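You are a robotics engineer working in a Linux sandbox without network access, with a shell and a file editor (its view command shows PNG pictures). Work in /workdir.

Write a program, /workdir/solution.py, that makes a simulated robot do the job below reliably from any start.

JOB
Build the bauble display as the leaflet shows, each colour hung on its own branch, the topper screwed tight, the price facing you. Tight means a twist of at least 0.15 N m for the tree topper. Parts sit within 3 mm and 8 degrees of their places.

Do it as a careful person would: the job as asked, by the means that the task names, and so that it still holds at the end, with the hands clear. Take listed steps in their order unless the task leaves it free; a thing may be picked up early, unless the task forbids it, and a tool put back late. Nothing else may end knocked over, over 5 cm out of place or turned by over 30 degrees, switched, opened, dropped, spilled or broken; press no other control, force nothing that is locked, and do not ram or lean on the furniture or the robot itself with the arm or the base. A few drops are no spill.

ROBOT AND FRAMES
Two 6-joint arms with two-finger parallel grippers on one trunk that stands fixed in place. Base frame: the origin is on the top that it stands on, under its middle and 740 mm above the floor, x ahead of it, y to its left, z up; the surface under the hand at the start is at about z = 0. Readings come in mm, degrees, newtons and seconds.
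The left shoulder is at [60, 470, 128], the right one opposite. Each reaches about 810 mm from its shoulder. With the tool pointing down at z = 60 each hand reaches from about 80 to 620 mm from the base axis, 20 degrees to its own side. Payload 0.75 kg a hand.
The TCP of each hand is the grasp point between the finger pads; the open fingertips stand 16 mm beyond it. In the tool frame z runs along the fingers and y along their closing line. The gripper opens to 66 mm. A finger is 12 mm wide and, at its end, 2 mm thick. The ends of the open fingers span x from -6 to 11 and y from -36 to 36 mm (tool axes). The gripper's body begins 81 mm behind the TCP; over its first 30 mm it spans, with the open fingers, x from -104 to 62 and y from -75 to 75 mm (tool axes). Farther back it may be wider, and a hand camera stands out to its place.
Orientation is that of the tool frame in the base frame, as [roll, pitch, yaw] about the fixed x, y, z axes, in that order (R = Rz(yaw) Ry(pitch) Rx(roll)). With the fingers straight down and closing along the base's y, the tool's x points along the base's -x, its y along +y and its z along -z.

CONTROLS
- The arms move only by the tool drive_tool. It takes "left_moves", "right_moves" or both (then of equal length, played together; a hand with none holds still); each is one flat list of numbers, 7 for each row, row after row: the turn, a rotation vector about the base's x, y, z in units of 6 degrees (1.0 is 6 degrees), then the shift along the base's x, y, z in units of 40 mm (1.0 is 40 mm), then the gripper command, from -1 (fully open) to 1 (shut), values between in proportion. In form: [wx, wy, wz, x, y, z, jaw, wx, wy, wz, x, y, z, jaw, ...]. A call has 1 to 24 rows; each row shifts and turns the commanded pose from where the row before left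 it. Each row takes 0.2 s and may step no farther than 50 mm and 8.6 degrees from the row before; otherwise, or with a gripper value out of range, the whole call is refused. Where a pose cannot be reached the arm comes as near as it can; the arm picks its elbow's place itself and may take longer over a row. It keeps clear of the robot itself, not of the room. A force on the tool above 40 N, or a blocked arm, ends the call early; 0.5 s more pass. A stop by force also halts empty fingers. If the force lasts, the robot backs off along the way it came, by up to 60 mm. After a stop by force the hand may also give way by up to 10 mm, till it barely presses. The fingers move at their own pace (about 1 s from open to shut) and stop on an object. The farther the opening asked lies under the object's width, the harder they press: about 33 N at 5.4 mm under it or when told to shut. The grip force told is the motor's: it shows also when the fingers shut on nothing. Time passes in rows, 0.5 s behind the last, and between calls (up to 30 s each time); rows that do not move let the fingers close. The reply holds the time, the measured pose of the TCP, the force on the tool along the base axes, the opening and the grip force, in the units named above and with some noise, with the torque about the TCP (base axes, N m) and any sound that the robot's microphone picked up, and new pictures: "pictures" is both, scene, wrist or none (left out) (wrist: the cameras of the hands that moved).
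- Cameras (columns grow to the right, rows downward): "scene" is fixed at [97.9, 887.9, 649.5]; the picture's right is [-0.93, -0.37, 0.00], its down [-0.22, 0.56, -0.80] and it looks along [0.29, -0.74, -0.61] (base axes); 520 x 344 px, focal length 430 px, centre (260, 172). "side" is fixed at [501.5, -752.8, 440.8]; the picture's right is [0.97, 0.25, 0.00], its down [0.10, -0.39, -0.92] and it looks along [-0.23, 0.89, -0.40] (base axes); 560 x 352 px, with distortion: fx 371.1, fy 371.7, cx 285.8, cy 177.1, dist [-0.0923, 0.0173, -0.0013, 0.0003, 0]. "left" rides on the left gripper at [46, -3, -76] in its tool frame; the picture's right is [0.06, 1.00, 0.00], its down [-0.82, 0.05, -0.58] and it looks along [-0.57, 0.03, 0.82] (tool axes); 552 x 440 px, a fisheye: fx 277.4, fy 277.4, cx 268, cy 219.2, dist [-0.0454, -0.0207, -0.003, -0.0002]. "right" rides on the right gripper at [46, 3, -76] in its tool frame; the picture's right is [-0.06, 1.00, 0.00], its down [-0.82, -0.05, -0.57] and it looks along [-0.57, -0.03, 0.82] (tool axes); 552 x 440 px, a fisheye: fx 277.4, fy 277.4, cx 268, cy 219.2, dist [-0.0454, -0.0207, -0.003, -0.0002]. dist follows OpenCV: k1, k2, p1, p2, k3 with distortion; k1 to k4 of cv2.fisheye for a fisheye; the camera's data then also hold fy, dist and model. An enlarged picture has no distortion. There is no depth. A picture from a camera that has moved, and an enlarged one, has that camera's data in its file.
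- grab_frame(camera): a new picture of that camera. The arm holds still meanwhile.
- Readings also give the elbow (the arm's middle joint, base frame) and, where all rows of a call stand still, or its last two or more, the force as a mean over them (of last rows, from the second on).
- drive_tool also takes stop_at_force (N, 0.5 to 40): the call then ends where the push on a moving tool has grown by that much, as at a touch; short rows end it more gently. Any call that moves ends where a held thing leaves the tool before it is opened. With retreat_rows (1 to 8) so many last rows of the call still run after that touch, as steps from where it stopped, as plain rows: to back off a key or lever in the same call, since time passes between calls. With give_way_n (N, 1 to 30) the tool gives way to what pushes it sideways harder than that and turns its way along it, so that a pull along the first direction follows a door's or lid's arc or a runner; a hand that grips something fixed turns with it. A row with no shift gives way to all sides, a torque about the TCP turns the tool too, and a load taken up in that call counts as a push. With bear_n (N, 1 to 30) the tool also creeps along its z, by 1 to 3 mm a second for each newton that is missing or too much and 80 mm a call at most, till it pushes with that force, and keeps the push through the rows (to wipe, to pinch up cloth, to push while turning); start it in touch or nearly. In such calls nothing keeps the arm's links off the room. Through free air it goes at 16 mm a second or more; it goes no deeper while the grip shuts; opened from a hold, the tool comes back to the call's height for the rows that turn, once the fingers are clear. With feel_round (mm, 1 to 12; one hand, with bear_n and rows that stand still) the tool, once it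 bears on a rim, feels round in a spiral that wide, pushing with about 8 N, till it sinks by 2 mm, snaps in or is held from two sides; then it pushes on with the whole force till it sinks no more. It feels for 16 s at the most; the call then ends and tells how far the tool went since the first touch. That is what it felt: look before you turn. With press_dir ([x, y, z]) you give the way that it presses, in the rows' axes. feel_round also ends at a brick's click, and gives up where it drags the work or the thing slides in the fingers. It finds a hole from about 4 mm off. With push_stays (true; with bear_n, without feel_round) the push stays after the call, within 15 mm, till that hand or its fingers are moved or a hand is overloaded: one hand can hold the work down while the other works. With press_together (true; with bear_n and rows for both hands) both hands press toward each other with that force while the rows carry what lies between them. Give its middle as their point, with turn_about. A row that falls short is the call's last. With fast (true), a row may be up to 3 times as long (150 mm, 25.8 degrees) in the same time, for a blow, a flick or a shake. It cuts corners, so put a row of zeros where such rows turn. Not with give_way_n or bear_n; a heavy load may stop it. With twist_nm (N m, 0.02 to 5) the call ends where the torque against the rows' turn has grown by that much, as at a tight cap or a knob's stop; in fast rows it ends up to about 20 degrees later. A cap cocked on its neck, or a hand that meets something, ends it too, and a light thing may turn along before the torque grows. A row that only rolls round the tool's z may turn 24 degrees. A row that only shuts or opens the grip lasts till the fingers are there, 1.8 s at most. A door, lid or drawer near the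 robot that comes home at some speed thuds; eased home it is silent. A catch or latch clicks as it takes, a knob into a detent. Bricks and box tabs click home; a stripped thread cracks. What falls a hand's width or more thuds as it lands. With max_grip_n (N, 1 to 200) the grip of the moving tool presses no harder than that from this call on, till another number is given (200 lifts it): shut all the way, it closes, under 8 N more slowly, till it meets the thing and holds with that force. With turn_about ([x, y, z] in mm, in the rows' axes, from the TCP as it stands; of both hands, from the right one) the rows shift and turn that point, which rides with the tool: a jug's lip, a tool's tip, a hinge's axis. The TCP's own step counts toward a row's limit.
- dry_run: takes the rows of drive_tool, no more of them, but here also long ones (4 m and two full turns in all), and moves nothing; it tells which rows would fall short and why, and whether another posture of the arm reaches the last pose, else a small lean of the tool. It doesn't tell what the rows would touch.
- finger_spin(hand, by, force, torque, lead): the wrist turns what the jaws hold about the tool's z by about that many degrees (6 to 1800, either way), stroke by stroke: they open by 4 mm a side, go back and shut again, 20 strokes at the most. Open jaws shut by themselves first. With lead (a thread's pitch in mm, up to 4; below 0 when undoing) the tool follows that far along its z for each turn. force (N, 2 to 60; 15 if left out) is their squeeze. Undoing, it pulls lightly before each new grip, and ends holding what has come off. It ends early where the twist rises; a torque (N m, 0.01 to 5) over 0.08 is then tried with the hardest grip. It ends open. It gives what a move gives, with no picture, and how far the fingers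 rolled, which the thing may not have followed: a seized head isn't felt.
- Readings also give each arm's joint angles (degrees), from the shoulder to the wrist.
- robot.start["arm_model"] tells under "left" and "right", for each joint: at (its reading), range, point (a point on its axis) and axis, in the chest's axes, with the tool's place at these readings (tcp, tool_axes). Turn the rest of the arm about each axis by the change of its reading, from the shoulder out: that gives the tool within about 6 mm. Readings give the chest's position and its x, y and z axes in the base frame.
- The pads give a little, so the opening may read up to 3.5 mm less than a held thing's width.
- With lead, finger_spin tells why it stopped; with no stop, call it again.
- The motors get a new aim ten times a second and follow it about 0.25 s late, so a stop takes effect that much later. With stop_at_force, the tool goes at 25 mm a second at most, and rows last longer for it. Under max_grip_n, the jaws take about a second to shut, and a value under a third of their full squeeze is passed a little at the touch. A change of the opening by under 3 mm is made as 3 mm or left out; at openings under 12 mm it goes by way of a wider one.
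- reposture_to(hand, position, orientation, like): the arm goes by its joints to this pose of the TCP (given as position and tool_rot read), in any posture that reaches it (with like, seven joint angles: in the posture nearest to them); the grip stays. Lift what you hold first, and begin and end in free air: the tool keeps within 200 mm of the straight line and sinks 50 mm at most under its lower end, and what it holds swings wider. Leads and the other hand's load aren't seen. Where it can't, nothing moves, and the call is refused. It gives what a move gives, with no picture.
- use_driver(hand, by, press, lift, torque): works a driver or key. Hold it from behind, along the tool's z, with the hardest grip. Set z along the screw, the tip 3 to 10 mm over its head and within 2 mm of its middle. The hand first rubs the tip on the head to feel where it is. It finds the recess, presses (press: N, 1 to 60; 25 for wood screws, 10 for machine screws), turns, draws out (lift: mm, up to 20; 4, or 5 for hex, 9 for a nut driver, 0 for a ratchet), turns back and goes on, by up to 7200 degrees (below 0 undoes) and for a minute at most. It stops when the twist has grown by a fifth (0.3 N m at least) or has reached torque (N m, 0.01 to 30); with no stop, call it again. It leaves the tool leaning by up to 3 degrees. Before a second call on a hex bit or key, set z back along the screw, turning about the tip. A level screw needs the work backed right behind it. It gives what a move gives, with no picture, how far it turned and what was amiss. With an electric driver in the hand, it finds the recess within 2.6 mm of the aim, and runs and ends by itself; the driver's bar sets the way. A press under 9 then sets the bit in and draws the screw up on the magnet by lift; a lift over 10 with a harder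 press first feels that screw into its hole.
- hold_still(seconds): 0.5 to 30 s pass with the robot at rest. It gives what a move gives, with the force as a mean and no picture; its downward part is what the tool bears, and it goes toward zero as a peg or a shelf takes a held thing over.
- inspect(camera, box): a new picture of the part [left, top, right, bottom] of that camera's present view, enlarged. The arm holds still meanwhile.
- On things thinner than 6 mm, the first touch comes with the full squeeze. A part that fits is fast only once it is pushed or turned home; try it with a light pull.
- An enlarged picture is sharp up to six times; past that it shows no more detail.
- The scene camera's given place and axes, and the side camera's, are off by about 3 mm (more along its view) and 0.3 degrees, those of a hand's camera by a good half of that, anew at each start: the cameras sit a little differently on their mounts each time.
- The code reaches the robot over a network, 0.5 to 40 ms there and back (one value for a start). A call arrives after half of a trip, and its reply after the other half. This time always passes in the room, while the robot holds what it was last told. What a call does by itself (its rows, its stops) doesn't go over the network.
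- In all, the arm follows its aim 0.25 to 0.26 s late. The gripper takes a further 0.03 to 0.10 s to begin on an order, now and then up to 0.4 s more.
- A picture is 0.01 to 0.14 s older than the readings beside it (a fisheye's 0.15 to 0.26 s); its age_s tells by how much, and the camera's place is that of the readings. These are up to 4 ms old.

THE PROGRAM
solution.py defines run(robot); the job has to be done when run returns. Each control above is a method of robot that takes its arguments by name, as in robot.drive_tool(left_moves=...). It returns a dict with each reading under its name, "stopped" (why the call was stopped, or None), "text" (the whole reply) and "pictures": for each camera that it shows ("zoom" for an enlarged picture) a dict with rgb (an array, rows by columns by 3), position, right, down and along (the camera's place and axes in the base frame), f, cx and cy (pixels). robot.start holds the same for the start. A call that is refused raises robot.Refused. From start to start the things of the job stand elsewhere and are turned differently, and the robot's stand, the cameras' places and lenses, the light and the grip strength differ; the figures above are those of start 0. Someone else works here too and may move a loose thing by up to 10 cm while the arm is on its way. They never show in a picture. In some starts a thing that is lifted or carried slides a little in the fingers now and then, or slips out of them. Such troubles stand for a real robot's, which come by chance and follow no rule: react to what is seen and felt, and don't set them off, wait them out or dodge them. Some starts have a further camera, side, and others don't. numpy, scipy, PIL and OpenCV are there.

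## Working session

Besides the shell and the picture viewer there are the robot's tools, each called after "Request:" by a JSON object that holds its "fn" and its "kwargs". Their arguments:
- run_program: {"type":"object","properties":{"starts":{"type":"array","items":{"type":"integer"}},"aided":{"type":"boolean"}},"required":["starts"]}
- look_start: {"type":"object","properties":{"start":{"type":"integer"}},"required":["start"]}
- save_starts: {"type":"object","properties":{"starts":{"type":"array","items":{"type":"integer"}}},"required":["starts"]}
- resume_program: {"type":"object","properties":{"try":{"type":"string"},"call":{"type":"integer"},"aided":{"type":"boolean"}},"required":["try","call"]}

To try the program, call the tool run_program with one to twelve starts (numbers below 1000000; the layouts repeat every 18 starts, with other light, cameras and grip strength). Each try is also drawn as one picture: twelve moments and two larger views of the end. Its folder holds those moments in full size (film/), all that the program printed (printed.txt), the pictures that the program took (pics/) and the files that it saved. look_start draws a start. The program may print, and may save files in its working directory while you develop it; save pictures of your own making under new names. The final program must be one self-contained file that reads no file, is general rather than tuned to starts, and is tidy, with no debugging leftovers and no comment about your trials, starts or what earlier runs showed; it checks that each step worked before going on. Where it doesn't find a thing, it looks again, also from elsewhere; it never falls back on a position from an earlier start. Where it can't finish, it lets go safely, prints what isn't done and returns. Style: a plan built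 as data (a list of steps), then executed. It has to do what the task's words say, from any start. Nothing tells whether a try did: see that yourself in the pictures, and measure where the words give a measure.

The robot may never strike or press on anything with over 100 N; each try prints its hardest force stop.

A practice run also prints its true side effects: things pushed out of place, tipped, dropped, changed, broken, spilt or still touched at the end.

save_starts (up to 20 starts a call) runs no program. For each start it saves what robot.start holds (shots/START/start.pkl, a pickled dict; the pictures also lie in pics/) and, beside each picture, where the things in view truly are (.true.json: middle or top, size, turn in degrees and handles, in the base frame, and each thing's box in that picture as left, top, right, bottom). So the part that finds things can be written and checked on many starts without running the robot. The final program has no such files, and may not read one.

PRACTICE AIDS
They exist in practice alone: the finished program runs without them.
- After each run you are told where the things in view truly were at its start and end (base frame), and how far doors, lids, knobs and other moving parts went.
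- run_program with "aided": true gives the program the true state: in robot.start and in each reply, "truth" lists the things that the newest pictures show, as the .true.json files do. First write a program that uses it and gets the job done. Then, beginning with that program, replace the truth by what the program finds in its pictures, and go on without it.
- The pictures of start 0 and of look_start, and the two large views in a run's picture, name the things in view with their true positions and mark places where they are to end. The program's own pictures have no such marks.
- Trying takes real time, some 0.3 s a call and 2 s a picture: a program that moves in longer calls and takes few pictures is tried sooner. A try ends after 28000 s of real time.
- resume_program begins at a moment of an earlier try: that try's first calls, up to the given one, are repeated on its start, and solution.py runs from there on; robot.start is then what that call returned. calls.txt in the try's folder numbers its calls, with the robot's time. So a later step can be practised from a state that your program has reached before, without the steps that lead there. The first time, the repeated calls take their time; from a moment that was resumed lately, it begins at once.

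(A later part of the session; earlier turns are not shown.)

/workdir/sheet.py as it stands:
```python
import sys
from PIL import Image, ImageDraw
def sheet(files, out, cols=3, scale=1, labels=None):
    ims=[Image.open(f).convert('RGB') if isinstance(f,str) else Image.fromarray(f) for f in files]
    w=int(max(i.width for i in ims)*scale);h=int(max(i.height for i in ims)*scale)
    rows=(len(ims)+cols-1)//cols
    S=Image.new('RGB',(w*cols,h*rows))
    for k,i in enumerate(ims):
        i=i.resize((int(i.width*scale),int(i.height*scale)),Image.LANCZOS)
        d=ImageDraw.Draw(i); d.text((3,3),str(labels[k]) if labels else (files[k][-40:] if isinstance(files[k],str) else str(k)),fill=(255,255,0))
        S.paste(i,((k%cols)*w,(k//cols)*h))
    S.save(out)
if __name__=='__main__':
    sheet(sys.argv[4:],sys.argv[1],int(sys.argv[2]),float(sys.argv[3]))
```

```bash
cd /workdir && cat src/f_cell.py src/g_hands.py
```

```text
# ---------------------------------------------------------------- the robot at its table

TRUNK = Body([Rod((0, 0, 0), (0, 0, 900), 50)])
LEAFLET = Body([Solid([(x + 0.53 * z, y, z) for x in (518, 700) for y in (-140, 400) for z in (0, 280)])], 40)
TALLEST = 95.0
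UNSURVEYED = Body([block((200, -800, 0), (800, -340, 88))], 40)
PARKED = {"left": pose((230, 400, 260), pointing(-20, 10)), "right": pose((230, -280, 250), pointing(20, 10))}
SURVEY = {"left": [((360, 410), 0), ((340, 400), -55), ((230, 220), -50), ((400, 280), -30), ((290, 60), -55), ((450, 50), -60)],
          "right": [((350, -170), 30), ((360, -120), 75), ((330, 30), 65)]}


class Cell:
    def __init__(self, robot):
        self.robot, self.reply = robot, robot.start
        self.left, self.right = Arm(self, "left"), Arm(self, "right")
        self.things = [Thing(name, kind) for name, kind, count in KIT for _ in range(count)]
        self.base = None

    def call(self, control, **arguments):
        reply = getattr(self.robot, control)(**arguments)
        if "left_position" in reply:
            self.reply = reply
            for arm in (self.left, self.right):
                arm.read = read_joints(arm.side, reply)
        return reply

    def loose(self, name):
        """The things of some name that are still to be fitted, the nearest to the left arm first."""
        things = [thing for thing in self.things if thing.name == name and thing.seat is None and thing.place is not None]
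        return sorted(things, key=lambda thing: np.linalg.norm(thing.place[:3, 3] - SHOULDER["left"]))

    def fitted(self, name):
        return next(thing for thing in self.things if thing.name == name and thing.seat is not None)

    def room(self, arm, without=(), floor=0.0):
        """As long as a thing is lost, the whole table counts as covered with things."""
        other = self.right if arm is self.left else self.left
        clouds = [TRUNK.cloud] + ([] if other in without else [other.cloud()])
        clouds += [thing.body.cloud_at(thing.place) for thing in self.things
                   if thing.place is not None and thing not in without]
        slabs = [(LEAFLET, pose()), (UNSURVEYED, pose())]
        if self.base is not None:
            slabs += [] if SLAB in without else [(SLAB, self.base)]
            clouds += [] if POST in without else [POST.cloud_at(self.base)]
        return Room(TALLEST if any(thing.lost for thing in self.things) else floor, slabs, clouds)

    def go_and_see(self, arm, point, distances, azimuths, tilts, spare=25, above=0.1):
        """Takes the first of some views of a point that the arm can get to."""
        room = self.room(arm)
        for azimuth, distance, tilt in product(azimuths, distances, tilts):
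            tool = arm.view(point, distance, azimuth, tilt, above)
            if slack(arm.side, arm.posture(tool), room, WIDEST, arm.load) > spare:
                arm.travel(tool, room)
                return True
        return False

    def rise(self):
        """Lifts both hands straight up, above the post if they can."""
        for arm in (self.left, self.right):
            lifts = np.arange(0, STUD_TOP + 45 - arm.tool[2, 3], 10)
            lift = max([0, *(z for z in lifts if arm.posture(shifted(arm.tool, [0, 0, z + 15])) is not None)])
            arm.move(shifted(arm.tool, [0, 0, lift]), 25)

    def park(self, arm):
        if np.linalg.norm(difference(arm.tool, PARKED[arm.side])) > 15:
            arm.travel(PARKED[arm.side], self.room(arm))

    def move_base(self, place):
        """Stands the base, with all that has been fitted to it, at a new place."""
        self.base = upright(*place[:2, 3], 0, heading(place[:, 0]))
        for thing in self.things:
            if thing.seat is not None:
                thing.place = self.base @ thing.seat

    def seat(self, thing):
        """Notes that a thing has got to its goal."""
        thing.seat, thing.place, thing.goal = thing.goal, self.base @ thing.goal, None

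    def base_in(self, picture, yaw):
        """The base's pose, turned by about some yaw, from a wide picture: the post is a tall line on a white block."""
        feet = np.array(list(product(np.arange(200, 560, 3.0), np.arange(-200, 400, 3.0), [0])))
        clad = max([BASE_TOP] + [thing.seat[2, 3] + thing.kind.half for thing in self.things if thing.seat is not None and thing.kind.half])

        def seen(materials, points):
            uv = picture.project(carry(inverse(picture.camera), (feet[:, None] + points).reshape(-1, 3)))
            return sample(cv2.GaussianBlur(sum(map(picture.material, materials)), (0, 0), 1.0), uv.reshape(len(feet), -1, 2))

        line = np.linspace((0, 0, 35), (0, 0, 280), 30)
        post = np.where(line[:, 2] > clad, seen(["brass"], line), seen(["brown", "green"], line)).mean(1)
        foot = feet[(post * (0.2 + seen(["marble"], ring(50, BASE_TOP, 12)).mean(1))).argmax()]
        shapes = SLAB.shapes + POST.shapes * (clad == BASE_TOP)
        fits = [fit_body([picture], shapes, upright(*foot, yaw + more), [8, 8, 3, 0.3, 0.3, 10], slide=10) for more in range(-45, 45, 15)]
        place, fit = max(fits, key=lambda found: found[1].support[0])
        note("base in", fit, place[:2, 3], heading(place[:, 0]))
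        return upright(*place[:2, 3], 0, yaw + wrap(heading(place[:, 0]) - yaw, 90)) if fit.support[0] > 0.4 else None

    def spot_base(self, cameras=("scene", "side", "left", "right")):
        """The base's rough pose from the first of some cameras that shows it, or None."""
        for camera in [name for name in cameras if name in self.robot.start["pictures"]]:
            data = self.call("grab_frame", camera=camera)["pictures"][camera]
            place = self.base_in(Picture(data, table_tint(data["rgb"])), -90 if self.base is None else heading(self.base[:, 0]))
            if place is not None:
                return place

    def view_base(self, arm, turns, tilt, spare=25, margin=45):
        """Looks at the base from one of some sides. Tells the picture, the base's pose in it and the fit, or None."""
        azimuths = heading(self.base[:3, 3] - SHOULDER[arm.side]) + np.array(turns)
        if not self.go_and_see(arm, carry(self.base, (0, 0, 130)), (310, 350, 280, 400), azimuths, (tilt, tilt / 2), spare):
            return None
        picture = arm.zoom(carry(self.base, np.vstack([rectangle(65, 65, 0), rectangle(65, 65, BASE_TOP), [(0, 0, STUD_TOP)]])), margin)
        seen, fit = fit_body([picture], SLAB.shapes + POST.shapes, self.base, [20] * 3 + [4] * 3, self.cover(picture, self.base),
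                             slide=70, turns=range(-6, 7, 3), reaches=(14, 10, 6, 4, 2.5, 2))
        note("view base", [picture], fit, difference(seen, self.base))
        return (picture, seen, fit) if fit.support[0] > 0.55 else None

    def follow_base(self):
        """Finds the base anew, as it may have been moved."""
        rough = self.spot_base(("scene", "side"))
        if rough is not None and np.linalg.norm(difference(rough, self.base)) > 18:
            self.move_base(rough)
        for turned, tilt in ((0, 20), (35, 30), (-35, 10)):
            view = self.view_base(self.left, (turned, turned / 2), tilt)
            if view:
                return self.move_base(view[1])
            for picture in self.overview(self.left, self.base[:2, 3], heading(self.base[:3, 3] - SHOULDER["left"]) + turned, 260):
                rough = self.base_in(picture, heading(self.base[:, 0]))
                self.move_base(self.base if rough is None else rough)
        raise Trouble("the base is nowhere to be seen")

    def calibrate(self, arm, turns):
        """Finds an arm's joint offsets, and with the left arm the base's place, from views of the base."""
        arm.calibrate_mount()
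        mount, base, views = arm.mount, self.base, []
        spread = np.r_[[3.0] * 6, [0.7] * 3, [0.2] * 3, [8, 8, 5] if arm is self.left else [1, 1, 0.1]]

        def misses(x):
            at = nudged(base, np.r_[x[12:14], 0, 0, 0, x[14]])
            return np.hstack([weights @ difference(camera @ inverse(forward(arm.side, read + x[:6]) @ nudged(mount, x[6:12])) @ at, seen)
                              for read, camera, seen, weights in views] + [x / spread])

        for turned, tilt in turns:
            view = self.view_base(arm, turned * np.array([1, 0.8, 0.6, 0.4]), tilt, 25 if views else 33, 20 if len(views) > 1 else 45)
            if view is None:
                continue
            picture, seen, fit = view
            doubt = np.linalg.inv(fit.information) + np.diag([0.5] * 3 + [0.08] * 3) ** 2
            views.append((arm.read, picture.camera, seen, np.linalg.cholesky(np.linalg.inv(doubt)).T))
            x = least_squares(misses, np.zeros(15), loss="soft_l1", f_scale=2.5).x
            arm.offsets, arm.mount = x[:6], nudged(mount, x[6:12])
            if arm is self.left:
                self.base = nudged(base, np.r_[x[12:14], 0, 0, 0, x[14]])
        if len(views) < 3:
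            raise Trouble("the %s camera does not see the base well" % arm.side)

    def cover(self, picture, place, but=None):
        """What may stand between a camera and a place."""
        sight = Rod(picture.camera[:3, 3], place[:3, 3], 70)
        bodies = [(thing.body, thing.place) for thing in self.things if thing.place is not None and thing is not but]
        bodies += [(arm.held.body, arm.tool @ arm.held.in_hand) for arm in (self.left, self.right) if arm.held not in (None, but)]
        bodies += [(POST, self.base), (SLAB, self.base)] if but else []
        return [(body.shapes, at) for body, at in bodies if sight.distance(body.cloud_at(at)[:, :3]).min() < 0]

    def overview(self, arm, spot, azimuth, radius=150):
        """A wide picture of the table round a spot, as a list that is empty where the arm can't get there."""
        point = np.array([*spot, 20.0])
        if not self.go_and_see(arm, point, (340, 300, 380), azimuth + np.array([0, -15, 15, -30, 30]), (0, 12), 20, 0.28):
            return []
        return [arm.zoom(point + np.vstack([ring(radius, 0, 8), ring(60, 80, 8)]), 2)]

    def survey(self, arm, turned=0):
        return [picture for spot, azimuth in SURVEY[arm.side] for picture in self.overview(arm, spot, azimuth + turned)]

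    def find_all(self, pictures, fallen=False):
        """Finds every loose thing whose place isn't known, with more views as long as one is missing."""
        more = product((25, -25, 0), (self.left, self.right))
        while True:
            recognise(pictures, self.things, fallen=fallen)
            missing = [thing.name for thing in self.things if thing.lost]
            if not missing:
                return
            turned, arm = next(more, (None, None))
            if arm is None:
                raise Trouble("not found: " + ", ".join(missing))
            pictures = self.survey(arm, turned)
            self.park(arm)

    def prepare(self):
        """Calibrates both arms on the base and finds all the parts."""
        self.rise()
        self.base = self.spot_base()
        if self.base is None:
            raise Trouble("the base is nowhere to be seen")
        self.park(self.right)
        self.calibrate(self.left, [(0, 20), (-45, 5), (-40, 30), (45, 30), (50, 5)])
        pictures = self.survey(self.left)
        self.park(self.left)
        self.calibrate(self.right, [(0, 20), (-35, 25), (35, 5), (30, 35), (-15, 35)])
        pictures += self.survey(self.right)
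        self.park(self.right)
        self.find_all(pictures)

    def find_again(self, thing, arm, spot):
        """Looks for a thing that isn't where it was: first round a spot, then everywhere."""
        thing.place = thing.seat = thing.goal = None
        for turned in (0, 40, -40):
            recognise(self.overview(arm, spot[:2], heading(spot - SHOULDER[arm.side]) + turned, 190), self.things, fallen=True)
            if not thing.lost:
                note("FOUND", thing.name, thing.place[:3, 3], lean(thing.place))
                return
        self.park(arm)
        self.find_all([], fallen=True)
        note("FOUND", thing.name, thing.place[:3, 3], lean(thing.place))

    def match(self, picture, thing, place, spread, doubt, turns=(0,), least=0.55):
        """The pose of a thing that lies within some millimetres of a guess, or None where too little of its outline shows."""
        scale = picture.f / np.linalg.norm(place[:3, 3] - picture.camera[:3, 3])
        found, fit = fit_body([picture], thing.body.shapes, place, spread, self.cover(picture, place, thing),
                              slide=doubt * scale * (doubt > 2), turns=turns, reaches=(14, 10, 6, 4, 2.5, 2))
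        note("match", thing.name, picture, fit, found, place, spread, doubt)
        return found if fit.counts[0] > 40 and fit.support[0] > least * thing.kind.crisp else None

    def close_up(self, arm, thing, place, also=()):
        near = thing.body.cloud[:, :3]
        points = carry(place, near[np.linalg.norm(near, axis=1) < 85])
        return arm.zoom(np.vstack([points, points.mean(0) + ring(35, 0, 4), *also]), 25)

    def see(self, arm, thing, doubt=10.0):
        """Renews the place of a thing from where the arm stands. Tells whether it is there."""
        found = self.match(self.close_up(arm, thing, thing.place), thing, thing.place, [doubt / 2, doubt / 2, 2, 0.8, 0.8, doubt], doubt)
        if found is not None:
            thing.place = found
        return found is not None

    def miss_of(self, thing, seat, turns=(0, 40, -40)):
        """Goes and sees how far a thing is off a seat on the base. Tells None where it isn't there."""
        arm, place = self.left, self.base @ seat
        for turned in turns:
            azimuths = heading(self.base[:3, 1]) + turned + np.array([0, -15, 15, -30, 30])
            if self.go_and_see(arm, carry(place, (0, 0, 20)), (180, 210, 240, 280), azimuths, (20, 10, 40), 12, 0.2):
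                found = self.match(self.close_up(arm, thing, place), thing, place, [3, 3, 3, 6, 6, 3], 8, range(-16, 17, 4))
                if found is not None:
                    return difference(found, place)

    def see_in_hand(self, arm, picture=None):
        """Renews the pose of the held thing, which can slide and swivel between the pads. Tells whether it is there."""
        thing, tool, pad = arm.held, arm.tool, pose(PAD)
        slip = difference(inverse(pad) @ thing.in_hand @ arm.grip.tool @ pad, pose()) * [1, 0, 1, 0, 1, 0]
        place = tool @ nudged(pad, slip) @ inverse(arm.grip.tool @ pad)
        picture = picture or self.close_up(arm, thing, place)
        lever = np.cross(tool[:3, :3].T, place[:3, 3] - carry(tool, PAD)).T
        B = np.block([[tool[:3, :3], np.radians(lever)], [np.zeros((3, 3)), tool[:3, :3]]]) * [3, 0.4, 3, 0.7, 4, 0.7]
        for doubt, least in ((0, 0.7), (12, 0.6), (0, 0.4)):
            found = self.match(picture, thing, place, B @ B.T, doubt, least=least)
            if found is not None:
                thing.in_hand = inverse(tool) @ found
                return True
        return False


# ---------------------------------------------------------------- taking and putting down

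def spare(arm, tools, room, width, load=None):
    """The least room round an arm in some poses of its tool."""
    least = np.inf
    for tool in tools:
        least = min(least, slack(arm.side, arm.posture(tool), room, width, load))
        if least < -20:
            break
    return least


def strain(arm, tool):
    """Grows as a pose gets awkward: a wrist that is twisted, folded or nearly straight, an elbow that is nearly straight."""
    q = arm.posture(tool)
    if q is None:
        return np.inf
    return abs(q[3]) / 30 + 3 * ramp(abs(q[5]), 90, 165) + 3 * ramp(q[4], 90, 120) + 6 * ramp(abs(q[4]), 25, 5) + 8 * ramp(q[2], 50, 25)


def backed(tool, distance):
    return tool @ pose((0, 0, -distance))


def standoff(thing, tool):
    """The pose from which the fingers go straight in, with their tips just higher than the thing."""
    cloud = thing.body.cloud_at(thing.place)
    rise = (cloud[:, 2] + cloud[:, 3]).max() + 12 - carry(tool, PAD)[2]
    return backed(tool, float(np.clip(rise / max(0.3, -tool[2, 2]), 38, 85)))


def choose_grip(cell, arm, thing, grips, onward=None):
    """The grip with most room to take a thing where it is; onward(thing, grip) tells the room for what follows."""
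    room, rated = cell.room(arm, [thing], -12), []
    for grip in grips:
        tool = thing.place @ grip.tool
        lowest = carry(tool, np.vstack([PALM.cloud[:, :3], fingers(round(grip.opening)).cloud[:, :3]]))[:, 2].min()
        gap = spare(arm, [tool, standoff(thing, tool), shifted(tool, [0, 0, 40])], room, grip.opening) if lowest > 0 else 0
        if gap > 1 and onward:
            gap = min(gap, onward(thing, grip))
        if gap > 1:
            rated.append((min(gap, 12) - strain(arm, tool) / 2 - 0.002 * len(rated), grip))
    return max(rated, key=lambda pair: pair[0])[1] if rated else None


def take(cell, arm, thing, grip):
    """One attempt to take a thing. Tells whether the hand has it; if not, its place is known anew."""
    known, arm.grip, arm.opening = thing.place, grip, grip.opening
    arm.travel(standoff(thing, known @ grip.tool), cell.room(arm))
    there = cell.see(arm, thing)
    if there and np.linalg.norm(difference(thing.place, known) * [1, 1, 1, 0, 0, 0.5]) > 12:
        return False
    if there:
        arm.move(backed(thing.place @ grip.tool, 14), 10)
        there = cell.see(arm, thing, 4)
    if there:
        tool = thing.place @ grip.tool
        miss = arm.settle(tool)
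        arm.close()
        note("take", thing.name, miss, arm.width)
        if arm.pinches():
            arm.held, thing.in_hand, thing.home, thing.place = thing, inverse(arm.tool) @ thing.place, thing.place, None
            arm.trace = []
            arm.move(shifted(tool, [0, 0, 40]), 10)
            if cell.see_in_hand(arm) or arm.width > 0.3:
                arm.trace = []
                return True
            arm.move(tool, 10)
            arm.release(thing.home)
        arm.open_to(grip.opening)
        arm.move(standoff(thing, tool))
        there = cell.see(arm, thing)
    if not there:
        arm.move(standoff(thing, known @ grip.tool))
        cell.find_again(thing, arm, known[:3, 3])
    return False


def check_grip(cell, arm, picture=None):
    if not (arm.pinches() and cell.see_in_hand(arm, picture)):
        raise BadGrip(arm)


def pick(cell, arm, thing, grips, onward=None):
    """Takes a thing by the best of some grips. Tells False where none of them will do."""
    for _ in range(6):
        grip = choose_grip(cell, arm, thing, grips, onward)
        if grip is None:
            return False
        if take(cell, arm, thing, grip):
            return True
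    raise Trouble("the %s hand does not get hold of the %s" % (arm.side, thing.name))


def let_go(arm, place, back=45, opening=None):
    """Opens the hand on a thing that has come to some place, and draws it back along the fingers."""
    arm.release(place, opening)
    arm.trace = []
    arm.move(backed(arm.tool, back), 10)
    arm.trace = []


def handy_place(cell, arm):
    """A pose on the bare table at which an arm can stand what it holds, and the left hand can take it well."""
    thing, kind, left = arm.held, arm.held.kind, cell.left
    room, later = cell.room(arm, [left], -50), cell.room(left, [cell.right], -50)

    def ease(hand, tool, room):
        return min(20, spare(hand, [tool, backed(tool, 45), shifted(tool, [0, 0, 40])], room, kind.grips[0].opening)) - 2 * strain(hand, tool)

    rated = []
    for x, y, rest in product(range(170, 460, 30), range(-200, 330, 30), spun(20, kind.standing[0])):
        place = shifted(rest, [x, y, 0])
        cost = strain(arm, place @ inverse(thing.in_hand)) + np.hypot(x - 230, y - 60) / 150
        gap = room.gap(thing.body, place) if cost < 8 else 0
        if gap > 10:
            tools = sorted((place @ grip.tool for grip in kind.grips[::1 + len(kind.grips) // 12]), key=lambda tool: strain(left, tool))[:4]
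            rated.append((cost + strain(left, tools[0]) - gap / 6, place, tools))
    best = (0, None)
    for _, place, tools in sorted(rated, key=lambda entry: entry[0])[:150]:
        rating = min(ease(arm, place @ inverse(thing.in_hand), room), max(ease(left, tool, later) for tool in tools))
        best = (rating, place) if rating > best[0] + 2 else best
    if best[1] is None:
        raise Trouble("there is no room to put down the " + thing.name)
    return best[1]


def put_down(cell, arm):
    """Stands what a hand holds on the table, or back in the tray that it came from."""
    thing, arm.held.goal = arm.held, None
    place = thing.home if isinstance(thing.kind, (Bauble, Tag)) else handy_place(cell, arm)
    note("dry", arm.side[0], thing.name, place[:2, 3].round(), round(heading(place[:, 0])))
    arm.travel(shifted(place, [0, 0, 35]) @ inverse(thing.in_hand), cell.room(arm))
    cell.see_in_hand(arm)
    arm.move(shifted(place, [0, 0, 6]) @ inverse(thing.in_hand), 10)
    arm.move(shifted(place, [0, 0, -2]) @ inverse(thing.in_hand), 3, free=False)
    let_go(arm, place)


def relay(cell, thing):
    """Has either hand stand a thing where the left one can take it well. Tells whether one could."""
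    for arm, other in ((cell.right, cell.left), (cell.left, cell.right))[::1 if thing.place[1, 3] < 50 else -1]:
        cell.park(other)
        if pick(cell, arm, thing, thing.kind.loose_grips):
            put_down(cell, arm)
            cell.park(cell.right)
            return True
    return False


def fetch(cell, name, onward=None):
    """Gets a loose thing of some name into the left hand, unless it has one, and tells which."""
    left = cell.left
    for _ in range(4):
        if left.held or any(pick(cell, left, thing, thing.kind.grips, onward) for thing in cell.loose(name)):
            return left.held
        if not any(relay(cell, thing) for thing in cell.loose(name)):
            break
    raise Trouble("there is no room to take the " + name)
```

```bash
cd /workdir && cat src/h_post.py src/i_tag.py src/j_topper.py src/k_bauble.py src/y_plan.py
```

```text
# ---------------------------------------------------------------- onto the post

def above_stud(thing, base, yaw, height, in_hand=None):
    """The tool's pose that has the held thing on the post's axis, its underside at a height over the stud."""
    return base @ upright(0, 0, STUD_TOP + height + thing.kind.half, yaw) @ inverse(thing.in_hand if in_hand is None else in_hand)


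def choose_yaw(cell, thing, seat, in_hand, extra=(0,)):
    """The turn about the post at which the left hand has most room from the stud down to the seat, or None."""
    arm, room, rated = cell.left, cell.room(cell.left, [thing]), []
    for symmetry in thing.kind.symmetries:
        yaw = heading((seat @ symmetry)[:, 0])
        heights = np.linspace(10, seat[2, 3] - thing.kind.half - STUD_TOP, 5)
        tools = [above_stud(thing, cell.base, yaw + more, height, in_hand) for height in heights for more in extra]
        gap = spare(arm, tools + [backed(tools[-1], 45)], room, arm.grip.opening)
        if gap > 0:
            rated.append((min(gap, 12) - max(strain(arm, tool) for tool in tools), yaw))
    return max(rated)[1] if rated else None


def sight(cell, tools, points):
    """Pictures of the held thing and of some points, from some poses of the left hand, with the thing's pose renewed."""
    arm, thing, pictures, seen = cell.left, cell.left.held, [], []
    for tool in tools:
        arm.move(tool(thing)) if pictures else arm.travel(tool(thing), cell.room(arm))
        pictures.append(cell.close_up(arm, thing, arm.tool @ thing.in_hand, [points]))
        seen.append(cell.see_in_hand(arm, pictures[-1]))
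        pictures[-1].cover.append((thing.body.shapes, inverse(arm.mount) @ thing.in_hand, 0.5))
    if not (arm.pinches() and any(seen)):
        raise BadGrip(arm)
    return pictures


def sight_post(cell, yaw):
    """The base's pose as the left hand finds it by the post's top, from either side of it."""
    tools = [lambda thing, aside=aside: above_stud(thing, cell.base, yaw, 10) @ pose((0, aside, 0)) for aside in (18, -18)]
    pictures = sight(cell, tools, carry(cell.base, [(0, 0, POST_TOP - 35)]))
    top, fitted = pose((0, 0, POST_TOP)), [(other.body.shapes, other.place) for other in cell.things if other.seat is not None]
    B = np.block([[np.eye(3), np.radians(np.cross(np.eye(3), -top[:3, 3]).T)], [np.zeros((3, 3)), np.eye(3)]]) * [4, 4, 2, 0.4, 0.4, 0.5]
    base, fit = best_fit(pictures, POST.shapes, cell.base, B @ B.T, fitted, 60, 0.8)
    note("post", pictures, fit, base @ top, cell.base @ top)
    if np.mean(fit.support) < 0.45:
        raise Trouble("the post is not where it was")
    return base


def onto_stud(cell, name, seat, depth):
    """Fetches a part and lowers it some way over the stud. Tells the part, its turn, and the base's pose as it was found."""
    arm, thing = cell.left, fetch(cell, name)
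    yaw = choose_yaw(cell, thing, seat, thing.in_hand)
    if yaw is None:
        raise BadGrip(arm)
    thing.goal = upright(0, 0, seat[2, 3], yaw)
    for _ in range(4):
        base = sight_post(cell, yaw)
        mouth = carry(thing.in_hand, (0, 0, -thing.kind.half))
        for _ in range(2):
            arm.move(above_stud(thing, base, yaw, 8), 6)
            miss = arm.settle(above_stud(thing, base, yaw, 3), mouth)
            arm.move(above_stud(thing, base, yaw, -depth), 3, free=False, rest=1)
            at = carry(inverse(base) @ arm.tool, mouth) - [0, 0, STUD_TOP]
            note("stud", miss, at, cell.reply["left_contact_force"])
            if at[2] < -0.45 * depth:
                return thing, yaw, base
            arm.move(above_stud(thing, base, yaw, 14), 5, free=False)
    raise Trouble("the %s does not go onto the stud" % name)


def slide_on(cell, name, seat):
    """Puts a sleeve or a branch on the post and carries it down to its seat."""
    arm = cell.left
    thing, yaw, base = onto_stud(cell, name, seat, 10)

    def lag(height, turned):
        tool = above_stud(thing, base, yaw + turned, height)
        arm.move(tool, 4, free=False, rest=1)
        note("down", height, turned, difference(arm.tool, tool), cell.reply["left_contact_force"], cell.reply["stopped"])
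        return arm.tool[2, 3] - tool[2, 3]

    bottom = seat[2, 3] - thing.kind.half - STUD_TOP + 1
    for height in np.linspace(max(bottom, -25), bottom, 2 + int((-25 - bottom) / 40)):
        if not any(lag(height, turned) < 4 for turned in (0, 2, -2, 4, -4)):
            raise Trouble("the %s sticks on the post" % name)
    let_go(arm, base @ thing.goal)
    if not cell.see(arm, thing, 6) or abs(carry(inverse(base), thing.place[:3, 3])[2] - seat[2, 3]) > 4:
        raise Trouble("the %s is not on its seat" % name)
    cell.seat(thing)


def swing(arm, axis, start, end, stride, **options):
    """Takes a hand round an upright axis, with its grip, from one turn to another."""
    postures = [arm.q]
    for yaw in np.linspace(start, end, 2 + int(abs(end - start) / 8))[1:]:
        postures.append(arm.posture(axis @ upright(0, 0, 0, yaw) @ arm.grip.tool, postures[-1]))
        if postures[-1] is None:
            raise Trouble("the %s hand cannot reach round the post" % arm.side)
    arm.follow(postures[1:], stride, **options)


def overstretched(cell):
    """Whether the left arm would be nearly straight, or too short, to bring a bauble round the far ends of the lower branches."""
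    ends = (upright(155, 16, 75, -90), upright(16, 131, 125, 180))
    postures = [cell.left.posture(cell.base @ upright(0, 0, 0, drift) @ end @ Bauble.grips[0].tool) for end in ends for drift in (0, -5)]
    return any(q is None or q[2] < 38 for q in postures)


def square_up(cell, name, most):
    """Where the base stands too far askew for the arm's reach, turns it by a branch's hub, by so many degrees at most."""
    arm, branch, askew = cell.left, cell.fitted(name), wrap(heading(cell.base[:, 0]) + 88)
    if abs(askew) < 7 or not overstretched(cell):
        return
    arm.grip = choose_grip(cell, arm, branch, branch.kind.grips)
    if arm.grip is None:
        raise Trouble("there is no room to turn the base")
    arm.opening = arm.grip.opening
    arm.travel(backed(branch.place @ arm.grip.tool, 40), cell.room(arm))
    if not cell.see(arm, branch, 6):
        raise Trouble("the %s is not where it was" % name)
    arm.settle(branch.place @ arm.grip.tool)
    arm.close()
    turned = -np.clip(askew, -most, most)
    swing(arm, branch.place, 0, turned, 4, free=False, rest=2)
    arm.drive([arm.trail.aim(arm.read)])
    note("turned", difference(arm.tool @ inverse(arm.grip.tool), branch.place))
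    cell.move_base(arm.tool @ inverse(branch.seat @ arm.grip.tool))
    arm.open_to(arm.grip.opening)
    arm.move(backed(arm.tool, 45), 10)
    cell.follow_base()


# ---------------------------------------------------------------- the price tag

def sight_slot(cell, seat, end):
    """The base's pose as the left hand finds it by the slot, from either side of it."""
    tools = [lambda thing, aside=aside: cell.base @ shifted(seat, [14 * end, aside, TAB + 14]) @ inverse(thing.in_hand) for aside in (-15, 10)]
    pictures = sight(cell, tools, carry(cell.base, rectangle(45, 20, BASE_TOP, centre=SLOT[:2])))
    base, fit = best_fit(pictures, SLAB.shapes, cell.base, [4, 4, 2, 0.4, 0.4, 1], [(POST.shapes, cell.base)], 50, 0.8)
    note("post", pictures, fit, base @ seat, cell.base @ seat)
    if np.mean(fit.support) < 0.45:
        raise Trouble("the slot is not where it was")
    return base


def feel_into_slot(arm, seat, end, inward, across):
    """Works the held tag's tab into the slot, corner first: that corner finds the slot's side, then its end.

    Tells whether the tab went home.
    """
    corner = np.array([15.0 * end, -2, 0])

    def tool(along, across, height, dip, tip):
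        return seat @ pose(corner + [-along * end, across, TAB + height], rot_x(tip) @ rot_y(dip * end)) @ pose(-corner) @ inverse(arm.held.in_hand)

    def press(*numbers):
        arm.move(tool(*numbers), 1.5, free=False)
        now = inverse(seat) @ arm.tool @ arm.held.in_hand
        note("  tab", np.array(numbers, float), (carry(now, corner) - corner - (0, 0, TAB)) * (-end, 1, 1), turn_vector(now[:3, :3]))
        return (carry(now, corner) - corner - (0, 0, TAB)) * (-end, 1, 1)

    arm.move(tool(inward, across, 12, 7, 7), 8)
    arm.settle(tool(inward, across, 3, 7, 7))
    _, y, z = press(inward, across, -2.5, 7, 7)
    _, y, z = press(inward, -2.5, z - 1.5, 7, 7)
    _, y, z = press(inward, y, z - 4, 7, 3)
    x, y, z = press(-2.5, y, z - 0.5, 7, 1)
    x, y, z = press(x - 1, y, z - 3.5, 6, 0)
    x, y, z = press(x - 0.5, y, z - 3.5, 2, 0)
    return press(x, y, max(z - 4, -TAB - 3), 0, 0)[2] < 3 - TAB


def slot_in(cell, name, seat):
    """Stands the price tag in its slot."""
    arm = cell.left

    def onward(thing, grip):
        tools = [cell.base @ seat @ pose((0, 0, 3), rot_x(lean) @ rot_y(lean * np.sign(grip.tool[0, 3]))) @ grip.tool for lean in (0, 7)]
        gap = spare(arm, tools + [backed(tools[0], 45), shifted(tools[0], [0, 0, 30])], cell.room(arm, [thing]), grip.opening)
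        return min(gap, 12) / (1 + strain(arm, tools[0]) / 8)

    thing = fetch(cell, name, onward)
    end, thing.goal = np.sign(arm.grip.tool[0, 3]), seat
    for inward, across in ((4, 1.2), (4, 2.5), (6, 0)):
        base = sight_slot(cell, seat, end)
        if feel_into_slot(arm, base @ seat, end, inward, across):
            break
        arm.move(shifted(arm.tool, [0, 0, 18]), 4, free=False)
    else:
        raise Trouble("the price tag does not go into its slot")
    let_go(arm, base @ seat)
    miss = cell.miss_of(thing, seat)
    note("tag", miss)
    if miss is None or abs(miss[2]) > 2.5 or np.linalg.norm(miss[3:]) > 5:
        raise Trouble("the price tag does not stand well in its slot")
    cell.seat(thing)


# ---------------------------------------------------------------- the topper

STROKE, NOTCH, TIGHT = 90, 15, 0.32


def topper_gap(cell, thing):
    """Finds the tree anew by its top branch, and tells how high the topper stands over that."""
    arm, branch = cell.left, cell.fitted("shortest branch")
    picture = cell.close_up(arm, thing, thing.place, [branch.body.cloud_at(branch.place)[:, :3]])
    hub = cell.match(picture, branch, branch.place, [5, 5, 2, 0.5, 0.5, 8], 15, range(-20, 21, 4))
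    if hub is None:
        raise Trouble("the tree is not where it was")
    cell.move_base(hub @ inverse(branch.seat))
    found = cell.match(picture, thing, hub @ pose((0, 0, branch.kind.half + 2.5)), [0.7, 0.7, 4, 1, 1, 0.1], 6)
    if found is None:
        raise Trouble("the topper is not on the stud")
    gap = carry(inverse(hub), found[:3, 3])[2] - branch.kind.half
    thing.place = cell.base @ pose((0, 0, POST_TOP + gap))
    return gap


def set_on_stud(cell, name, seat):
    """Stands the topper on the start of the stud's thread."""
    thing, _, base = onto_stud(cell, name, seat, 9)
    let_go(cell.left, base @ seat, 25)
    gap = topper_gap(cell, thing)
    note("gap", gap)
    if gap > 8:
        raise Trouble("the topper is not down on the stud")
    cell.seat(thing)


def notches(cell, thing, start, press):
    """Turns the left hand clockwise, a notch at a time, and tells the turn and the twist that is read after each."""
    for yaw in start - np.arange(NOTCH, STROKE + 1, NOTCH):
        swing(cell.left, shifted(thing.place, [0, 0, -press]), yaw + NOTCH, yaw, 8, free=not press, rest=1)
        yield yaw, cell.reply["left_ft_torque"][2]


def stroke(cell, thing, start, friction):
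    """Grips the topper and turns it, bearing down to steady the base. Tells the turn at the end and the twist there."""
    arm, twists = cell.left, []
    arm.close()
    for (yaw, reading), idle in zip(notches(cell, thing, start, 4.0), friction):
        twists.append(reading - idle)
        if twists[-1] > TIGHT or sum(twist > TIGHT / 2 for twist in twists) > 2:
            break
    note("stroke", np.array(twists) * 10, difference(arm.tool, thing.place @ upright(0, 0, 0, yaw) @ arm.grip.tool), arm.width)
    return yaw, twists[-1]


def tighten(cell, name, seat):
    """Screws the topper down, stroke by stroke, till it is tight. A stroke with open fingers tells the joints' own friction."""
    arm, thing = cell.left, cell.fitted(name)
    arm.grip = thing.kind.grips[0]
    arm.opening, thing.place = arm.grip.opening, cell.base @ pose(thing.seat[:3, 3])
    start = choose_yaw(cell, thing, seat, inverse(arm.grip.tool), (0, -STROKE / 2, -STROKE))
    if start is None:
        raise Trouble("the left hand cannot reach round the topper")
    arm.travel(backed(thing.place @ upright(0, 0, 0, start) @ arm.grip.tool, 30), cell.room(arm))
    topper_gap(cell, thing)
    arm.settle(thing.place @ upright(0, 0, 0, start) @ arm.grip.tool)
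    friction = [reading for _, reading in notches(cell, thing, start, 0.0)]
    yaw, enough = start - STROKE, TIGHT
    for _ in range(45):
        swing(arm, thing.place, yaw, start, 20)
        yaw, twist = stroke(cell, thing, start, friction)
        if twist > TIGHT and thing.place[2, 3] > POST_TOP + 2.5:
            swing(arm, thing.place, yaw, start, 10, free=False)
            yaw = start
        arm.drive([arm.trail.aim(arm.read)])
        arm.open_to(arm.grip.opening)
        before, gap = cell.base, topper_gap(cell, thing)
        turned = difference(cell.base, before)[5]
        note("gap", gap, difference(cell.base, before))
        start, yaw = start - turned, yaw - turned
        if twist > enough and gap < 1.8:
            break
        if turned < -5:
            enough = max(0.2, enough - 0.06)
    else:
        raise Trouble("the topper does not get tight")
    arm.move(backed(arm.tool, 60), 10)
    arm.trace, thing.seat = [], seat
    cell.follow_base()


# ---------------------------------------------------------------- the baubles

# Places of the rod in the plane of the hook (toward its opening, up): clear of it, in its mouth, in it, and bearing it.
CLEAR, MOUTH, INSIDE, BORNE = (16, 37), (2, 42.5), (0, 48.3), (0, 54.4)
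RELEASE, RETREAT = 9.0, 18.0


def by_rod(branch, x, facing, rod):
    """The pose of a bauble at x along a branch, its hook turned to some facing, that has the rod at some place in the hook's plane."""
    return branch.place @ upright(x, 0, 0, facing) @ pose((-rod[0] / abs(np.sin(np.radians(facing))), 0, -rod[1]))


def rod_in_hook(branch, x, place):
    """Where the rod crosses the plane of a bauble's hook: how far from x along the branch, and where in that plane."""
    rod = inverse(place) @ branch.place
    along = -rod[1, 3] / rod[1, 0]
    return along - x, carry(rod, (along, 0, 0))[[0, 2]]


def hanging_way(branch, x, facing, in_hand):
    """The tool's poses that bring a bauble behind the rod from the branch's free end, and those that lead out again."""
    line = np.linspace(np.sign(x) * (branch.kind.end + 20), x, 5)
    return ([by_rod(branch, at, facing, CLEAR) @ inverse(in_hand) for at in line],
            [backed(by_rod(branch, at, facing, INSIDE) @ inverse(in_hand), RETREAT) for at in line[::-1]])


def choose_facing(cell, thing, branch, x, in_hand):
    """The best facing of the hook, after its rating, which is over 1 where the hand has room."""
    arm, rated = cell.left, []
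    room, bare = cell.room(arm, [thing]), cell.room(arm, [thing, branch])
    for side, askew in product((90, -90), (0, 10, -10, 20, -20)):
        inward, outward = hanging_way(branch, x, side + askew, in_hand)
        gap = min(spare(arm, inward, room, 2, (thing.body, in_hand)), spare(arm, [backed(outward[0], -RETREAT)] + outward, bare, RELEASE))
        rated.append((1 + min(gap + 1, 5) * 2 / (1 + abs(askew) / 15 + strain(arm, inward[0]) / 8) if gap > -20 else -1, side + askew))
    return max(rated)


def sight_branch(cell, thing, branch, x, doubt):
    """Renews the poses of a branch and of the bauble that is held or hung at x, and tells where the rod crosses the hook."""
    arm = cell.left
    place = arm.tool @ thing.in_hand if arm.held else thing.place
    picture = cell.close_up(arm, thing, place, [carry(branch.place, [(x - 25, 0, 0), (x + 25, 0, 0)])])
    if arm.held:
        check_grip(cell, arm, picture)
    place = arm.tool @ thing.in_hand if arm.held else cell.match(picture, thing, place, [3, 3, 2, 4, 4, 6], 6)
    if place is None:
        raise Trouble("the %s does not hang on the %s" % (thing.name, branch.name))
    found = cell.match(picture, branch, branch.place, [doubt / 2, doubt / 2, 1.5, 0.3, 1, doubt / 4], doubt)
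    if found is None:
        raise Trouble("the %s is not where it was" % branch.name)
    branch.place = found
    note("rod", *rod_in_hook(branch, x, place))
    return rod_in_hook(branch, x, place)


def centre_hook(arm, hung, astray):
    """Slides a hanging bauble to its pose by shutting the very tips of the fingers on the top of its hook."""
    tool = hung @ arm.grip.tool
    arm.open_to(min(2 * abs(astray) + 6, 16))
    arm.settle(backed(tool, 4))
    arm.close(8)
    arm.open_to(RELEASE)
    arm.move(backed(tool, RETREAT + 4), 10)


def hang(cell, name, where):
    """Hangs a bauble on a branch, midway between the beads at x."""
    arm, branch, x = cell.left, cell.fitted(where[0]), where[1]
    thing = fetch(cell, name, lambda thing, grip: choose_facing(cell, thing, branch, x, inverse(grip.tool))[0])
    rating, facing = choose_facing(cell, thing, branch, x, thing.in_hand)
    note("dry", thing.name[:2], round(rating), facing)
    if rating < 0:
        raise BadGrip(arm)
    thing.goal = inverse(cell.base) @ by_rod(branch, x, facing, BORNE)
    arm.travel(hanging_way(branch, x, facing, thing.in_hand)[0][0], cell.room(arm))
    sight_branch(cell, thing, branch, x, 8)
    for tool in hanging_way(branch, x, facing, thing.in_hand)[0][1::3]:
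        arm.move(tool)
    sight_branch(cell, thing, branch, x, 3)
    arm.settle(by_rod(branch, x, facing, MOUTH) @ inverse(thing.in_hand))
    for allowed in np.linspace(0.7, 1.7, 8):
        miss = arm.settle(by_rod(branch, x, facing, INSIDE) @ inverse(thing.in_hand))
        note("hook", miss @ branch.place[:3, :3])
        astray, rod = sight_branch(cell, thing, branch, x, 2)
        if abs(astray) < allowed and np.abs(rod - INSIDE).max() < 1.3 + allowed:
            break
    else:
        raise Trouble("the %s's hook does not get over the rod" % name)
    in_hand = thing.in_hand
    let_go(arm, by_rod(branch, x, facing, BORNE), RETREAT, RELEASE)
    for _ in range(3):
        astray, _ = sight_branch(cell, thing, branch, x, 2)
        if abs(astray) < 2.2:
            break
        centre_hook(arm, by_rod(branch, x, facing, BORNE), astray)
    arm.move(hanging_way(branch, x, facing, in_hand)[1][-1])
    arm.trace = []
    cell.seat(thing)


# ---------------------------------------------------------------- the plan

Step = namedtuple("Step", "words action part where")

PLAN = [
    Step("stand the price tag in the base, facing the robot", slot_in, "price tag", upright(0, -48, 22)),
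    Step("slide on the long sleeve", slide_on, "long sleeve", upright(0, 0, 67.5)),
    Step("slide on the longest branch", slide_on, "longest branch", upright(0, 0, 112)),
    Step("square the base to the robot, if need be", square_up, "longest branch", 26),
    Step("slide on the first short sleeve", slide_on, "short sleeve", upright(0, 0, 137)),
    Step("slide on the long branch, crosswise", slide_on, "long branch", upright(0, 0, 162, 90)),
    Step("slide on the second short sleeve", slide_on, "short sleeve", upright(0, 0, 187)),
    Step("slide on the short branch", slide_on, "short branch", upright(0, 0, 212)),
    Step("slide on the third short sleeve", slide_on, "short sleeve", upright(0, 0, 237)),
    Step("slide on the shortest branch, crosswise", slide_on, "shortest branch", upright(0, 0, 262, 90)),
    Step("set the topper on the stud", set_on_stud, "topper", upright(0, 0, POST_TOP + 4.5)),
    Step("screw the topper tight", tighten, "topper", upright(0, 0, POST_TOP)),
] + [
    Step("hang a %s bauble on the %s, %d mm from the post" % (colour, branch, x), hang, colour + " bauble", (branch, side * x))
    for colour, branch, x in [("red", "longest branch", 65), ("red", "longest branch", 122), ("gold", "long branch", 98),
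                              ("blue", "short branch", 74), ("pink", "shortest branch", 50)]
    for side in (1, -1)
]


def withdraw(cell):
    """Gets the hands out of close quarters. Tells where each thing that has left a hand did so."""
    spots = {}
    for arm in (cell.left, cell.right):
        if arm.held and arm.width < arm.pinch / 2:
            spots[arm.held] = arm.tool[:3, 3]
            arm.release(None)
        elif arm.grip and not arm.held:
            arm.open_to(max(arm.opening, arm.grip.opening))
        arm.retrace()
    return spots


def recover(cell, trouble):
    """Brings the hands, and what is known of the things, back in order. Tells whether a part has got to its seat after all."""
    spots, seated = withdraw(cell), False
    if cell.right.held:
        put_down(cell, cell.right)
    cell.park(cell.right)
    cell.follow_base()
    if cell.left.held and isinstance(trouble, BadGrip):
        put_down(cell, cell.left)
    for thing in cell.things:
        if thing.in_hand is None and (thing.lost or thing.goal is not None):
            miss = None if thing.goal is None else cell.miss_of(thing, thing.goal)
            note("MISS", miss)
            if miss is not None and np.linalg.norm(miss[:2]) < 6 and abs(miss[2]) < 3 and np.linalg.norm(miss[3:5]) < 7:
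                cell.seat(thing)
                seated = True
            else:
                cell.find_again(thing, cell.left, spots.get(thing, cell.base[:3, 3]))
    return seated


def carry_out(cell, step):
    """Does a step; where it goes wrong, puts things in order and tries again."""
    trouble = None
    for _ in range(5):
        try:
            if trouble is None or not recover(cell, trouble):
                step.action(cell, step.part, step.where)
            return
        except (Trouble, cell.robot.Refused) as error:
            trouble = error
            print("%s: %s" % (step.words, error))
            note("TROUBLE", str(error))
    raise Trouble("it has gone wrong too often")


def stand_clear(cell):
    """Puts down what is still held, and parks the hands."""
    for chore in [withdraw] + [lambda cell, arm=arm: arm.held and put_down(cell, arm) for arm in (cell.right, cell.left)] + \
                 [lambda cell, arm=arm: cell.park(arm) for arm in (cell.right, cell.left)]:
        try:
            chore(cell)
        except (Trouble, cell.robot.Refused) as error:
            print("While standing clear:", error)


def build(cell, steps):
    try:
        if cell.base is None:
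            cell.prepare()
            mark(cell, "ready")
        while steps:
            carry_out(cell, steps[0])
            steps.pop(0)
            mark(cell, "s%d" % (len(PLAN) - len(steps)))
    except (Trouble, cell.robot.Refused) as error:
        print("Stopped:", error)
    stand_clear(cell)
    for step in steps[:1]:
        print("Not done:", step.words)
```

```bash
cd /workdir && cat ed.py off.py dev.py ov.py; ls runs | tail -8; ls runs/032_start13*
```

```text
def sub(f,a,b,n=1):
    s=open(f).read(); assert s.count(a)==n or (n==0 and s.count(a)),(f,a,s.count(a)); open(f,'w').write(s.replace(a,b))
def cut(f,a,b,new):
    s=open(f).read(); i=s.index(a); j=s.index(b,i) if b else len(s); open(f,'w').write(s[:i]+new+s[j:])
# offline cell from a mark: c=cell(run,mark)
from dev import *
exec(compile(open('/workdir/solution.py').read().replace("NOTES=open('notes.txt','w')","NOTES=sys.stdout"),'solution.py','exec'))
np.set_printoptions(precision=1,suppress=True,linewidth=200)
def cell(run,name):
    S,_=pickle.load(open(glob.glob('/workdir/runs/%s*/states.pkl'%run)[0],'rb')); L=log(run); n=S[name]['n']-S[name].get('n0',0)
    while 'left_position' not in L[n][2]: n-=1
    class R: start=L[n][2]
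    return restore(R,run,name)
TREE=[('price tag',upright(0,-48,22)),('long sleeve',upright(0,0,67.5)),('longest branch',upright(0,0,112)),('short sleeve',upright(0,0,137)),('long branch',upright(0,0,162,90)),('short sleeve',upright(0,0,187)),('short branch',upright(0,0,212)),('short sleeve',upright(0,0,237)),('shortest branch',upright(0,0,262,90)),('topper',upright(0,0,269))]
def staged(k,n):
    LAY=pickle.load(open('/workdir/layouts.pkl','rb'))
    class R: start=pickle.load(open(f'/workdir/shots/{k}/start.pkl','rb'))
    c=Cell(R); c.base=LAY[k][0]
    for t,p in zip(c.things,LAY[k][1]): t.place=p
    for a in (c.left,c.right): a.read=a.posture(PARKED[a.side])
    for name,seat in TREE[:n]:
        t=named(c,name)[0]; t.seat=seat; t.place=c.base@seat
    return c
def why(c,arm,tool,width,without=(),load=None):
    q=arm.posture(tool)
    if q is None: return 'unreachable'
    out={}
    for nm,cl in [(t.name+str(i),t.body.cloud_at(t.place)) for i,t in enumerate(c.things) if t.place is not None and t not in without]+[('post',POST.cloud_at(c.base)),('slab',SLAB.cloud_at(c.base)),('leaflet',LEAFLET.cloud),('trunk',TRUNK.cloud)]:
        out[nm+'/f']=fingers(round(width)).gap(tool,cl); out[nm+'/p']=PALM.gap(tool,cl)-5
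        out[nm+'/l']=min((l.distance(cl[:,:3])-cl[:,3]).min()-15 for l in limbs(arm.side,q))
        if load: out[nm+'/load']=load[0].gap(tool@load[1],cl)
    return [(k,round(v,1)) for k,v in sorted(out.items(),key=lambda kv:kv[1])[:2]]
import pickle,glob,os,sys
import numpy as np
np.set_printoptions(precision=2,suppress=True,linewidth=170)
def load(*names):
    g=sys._getframe(1).f_globals
    for n in ('_head',)+names: 
        f=glob.glob(f'/workdir/src/{n}*.py')[0]; exec(compile(open(f).read(),f,'exec'),g)
def log(run): return pickle.load(open(glob.glob(f'/workdir/runs/{run}*/log.pkl')[0],'rb'))
def draw(fit,k=0,scale=1,gain=1.2):
    import cv2
    pics=[]
    for o in fit.outlines:
        if not any(o.picture is p for p in pics): pics.append(o.picture)
    pic=pics[k]; im=cv2.resize(np.clip(pic.colour*gain,0,255).astype(np.uint8),None,fx=scale,fy=scale,interpolation=cv2.INTER_CUBIC)
    P=fit.places(fit.x); i=0
    for o,pl in zip(fit.outlines,P):
        n=len(o.uv)
        if o.picture is pic:
            for (u,v),f in zip(o.pixels(pl),fit.found[i:i+n]): cv2.circle(im,(int(((u+.5)*scale-.5)*16),int(((v+.5)*scale-.5)*16)),14,(0,255,255) if f else (255,0,255),-1,cv2.LINE_AA,4)
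        i+=n
    return im
def campose(p):
    from scipy.spatial.transform import Rotation
    T=np.eye(4); T[:3,3]=p['position']; T[:3,:3]=Rotation.from_matrix(np.array([p['right'],p['down'],p['along']]).T).as_matrix(); return T
def raw(d):
    import cv2
    return d if d['rgb'].ndim==3 else dict(d,rgb=cv2.imdecode(d['rgb'],1))
def pics(run):
    import sys
    G=sys._getframe(1).f_globals
    P,X=pickle.load(open(glob.glob(f'/workdir/runs/{run}*/pics.pkl')[0],'rb'))
    class Lazy:
        def __init__(s): s.c={}; s.raw=P
        def __len__(s): return len(P)
        def __getitem__(s,i):
            if i not in s.c:
                d,t,c,cov,last=P[i]; d=raw(d); w=last and last[2 if last[1]=='left' else 3]
                s.c[i]=G['Picture'](d,t,c,[(G['fingers'](round(w+1)).shapes,p,m) for p,m in cov[:1]])
            return s.c[i]
    return Lazy(),X
# ov.py RUN out idx... : pictures with their fitted outlines
from dev import *
import cv2
from sheet import sheet
P,X=pickle.load(open(glob.glob(f'/workdir/runs/{sys.argv[1]}*/pics.pkl')[0],'rb'))
ims=[]; idx=[int(i) for i in sys.argv[2:]]
for i in idx:
    im=np.clip(raw(P[i][0])['rgb']/P[i][1]*1.25,0,255).astype(np.uint8).copy()
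    if not os.environ.get('RAW'):
      for k,uv,found in X['fits']:
        if k==i:
            for (u,v),f in zip(uv,found): cv2.circle(im,(int(u*16),int(v*16)),12,(0,255,255) if f else (255,0,255),-1,cv2.LINE_AA,4)
    ims.append(im)
n=len(ims); sheet(ims,'v/a.png',min(n,3 if n<=6 else 4),float(os.environ.get('S',0.8 if n<=6 else 0.65)),idx)
028_start9
029_start9
030_start9
031_start9
032_start1
032_start13
032_start16
032_start4
calls.txt
film
film.png
log.pkl
notes.txt
pics
pics.pkl
printed.txt
solution.py
states.pkl
full.py = whole PLAN (src/y_plan.py); pics.pkl now jpeg. t33.py = offline bauble feasibility. dry.py works on full.py
```

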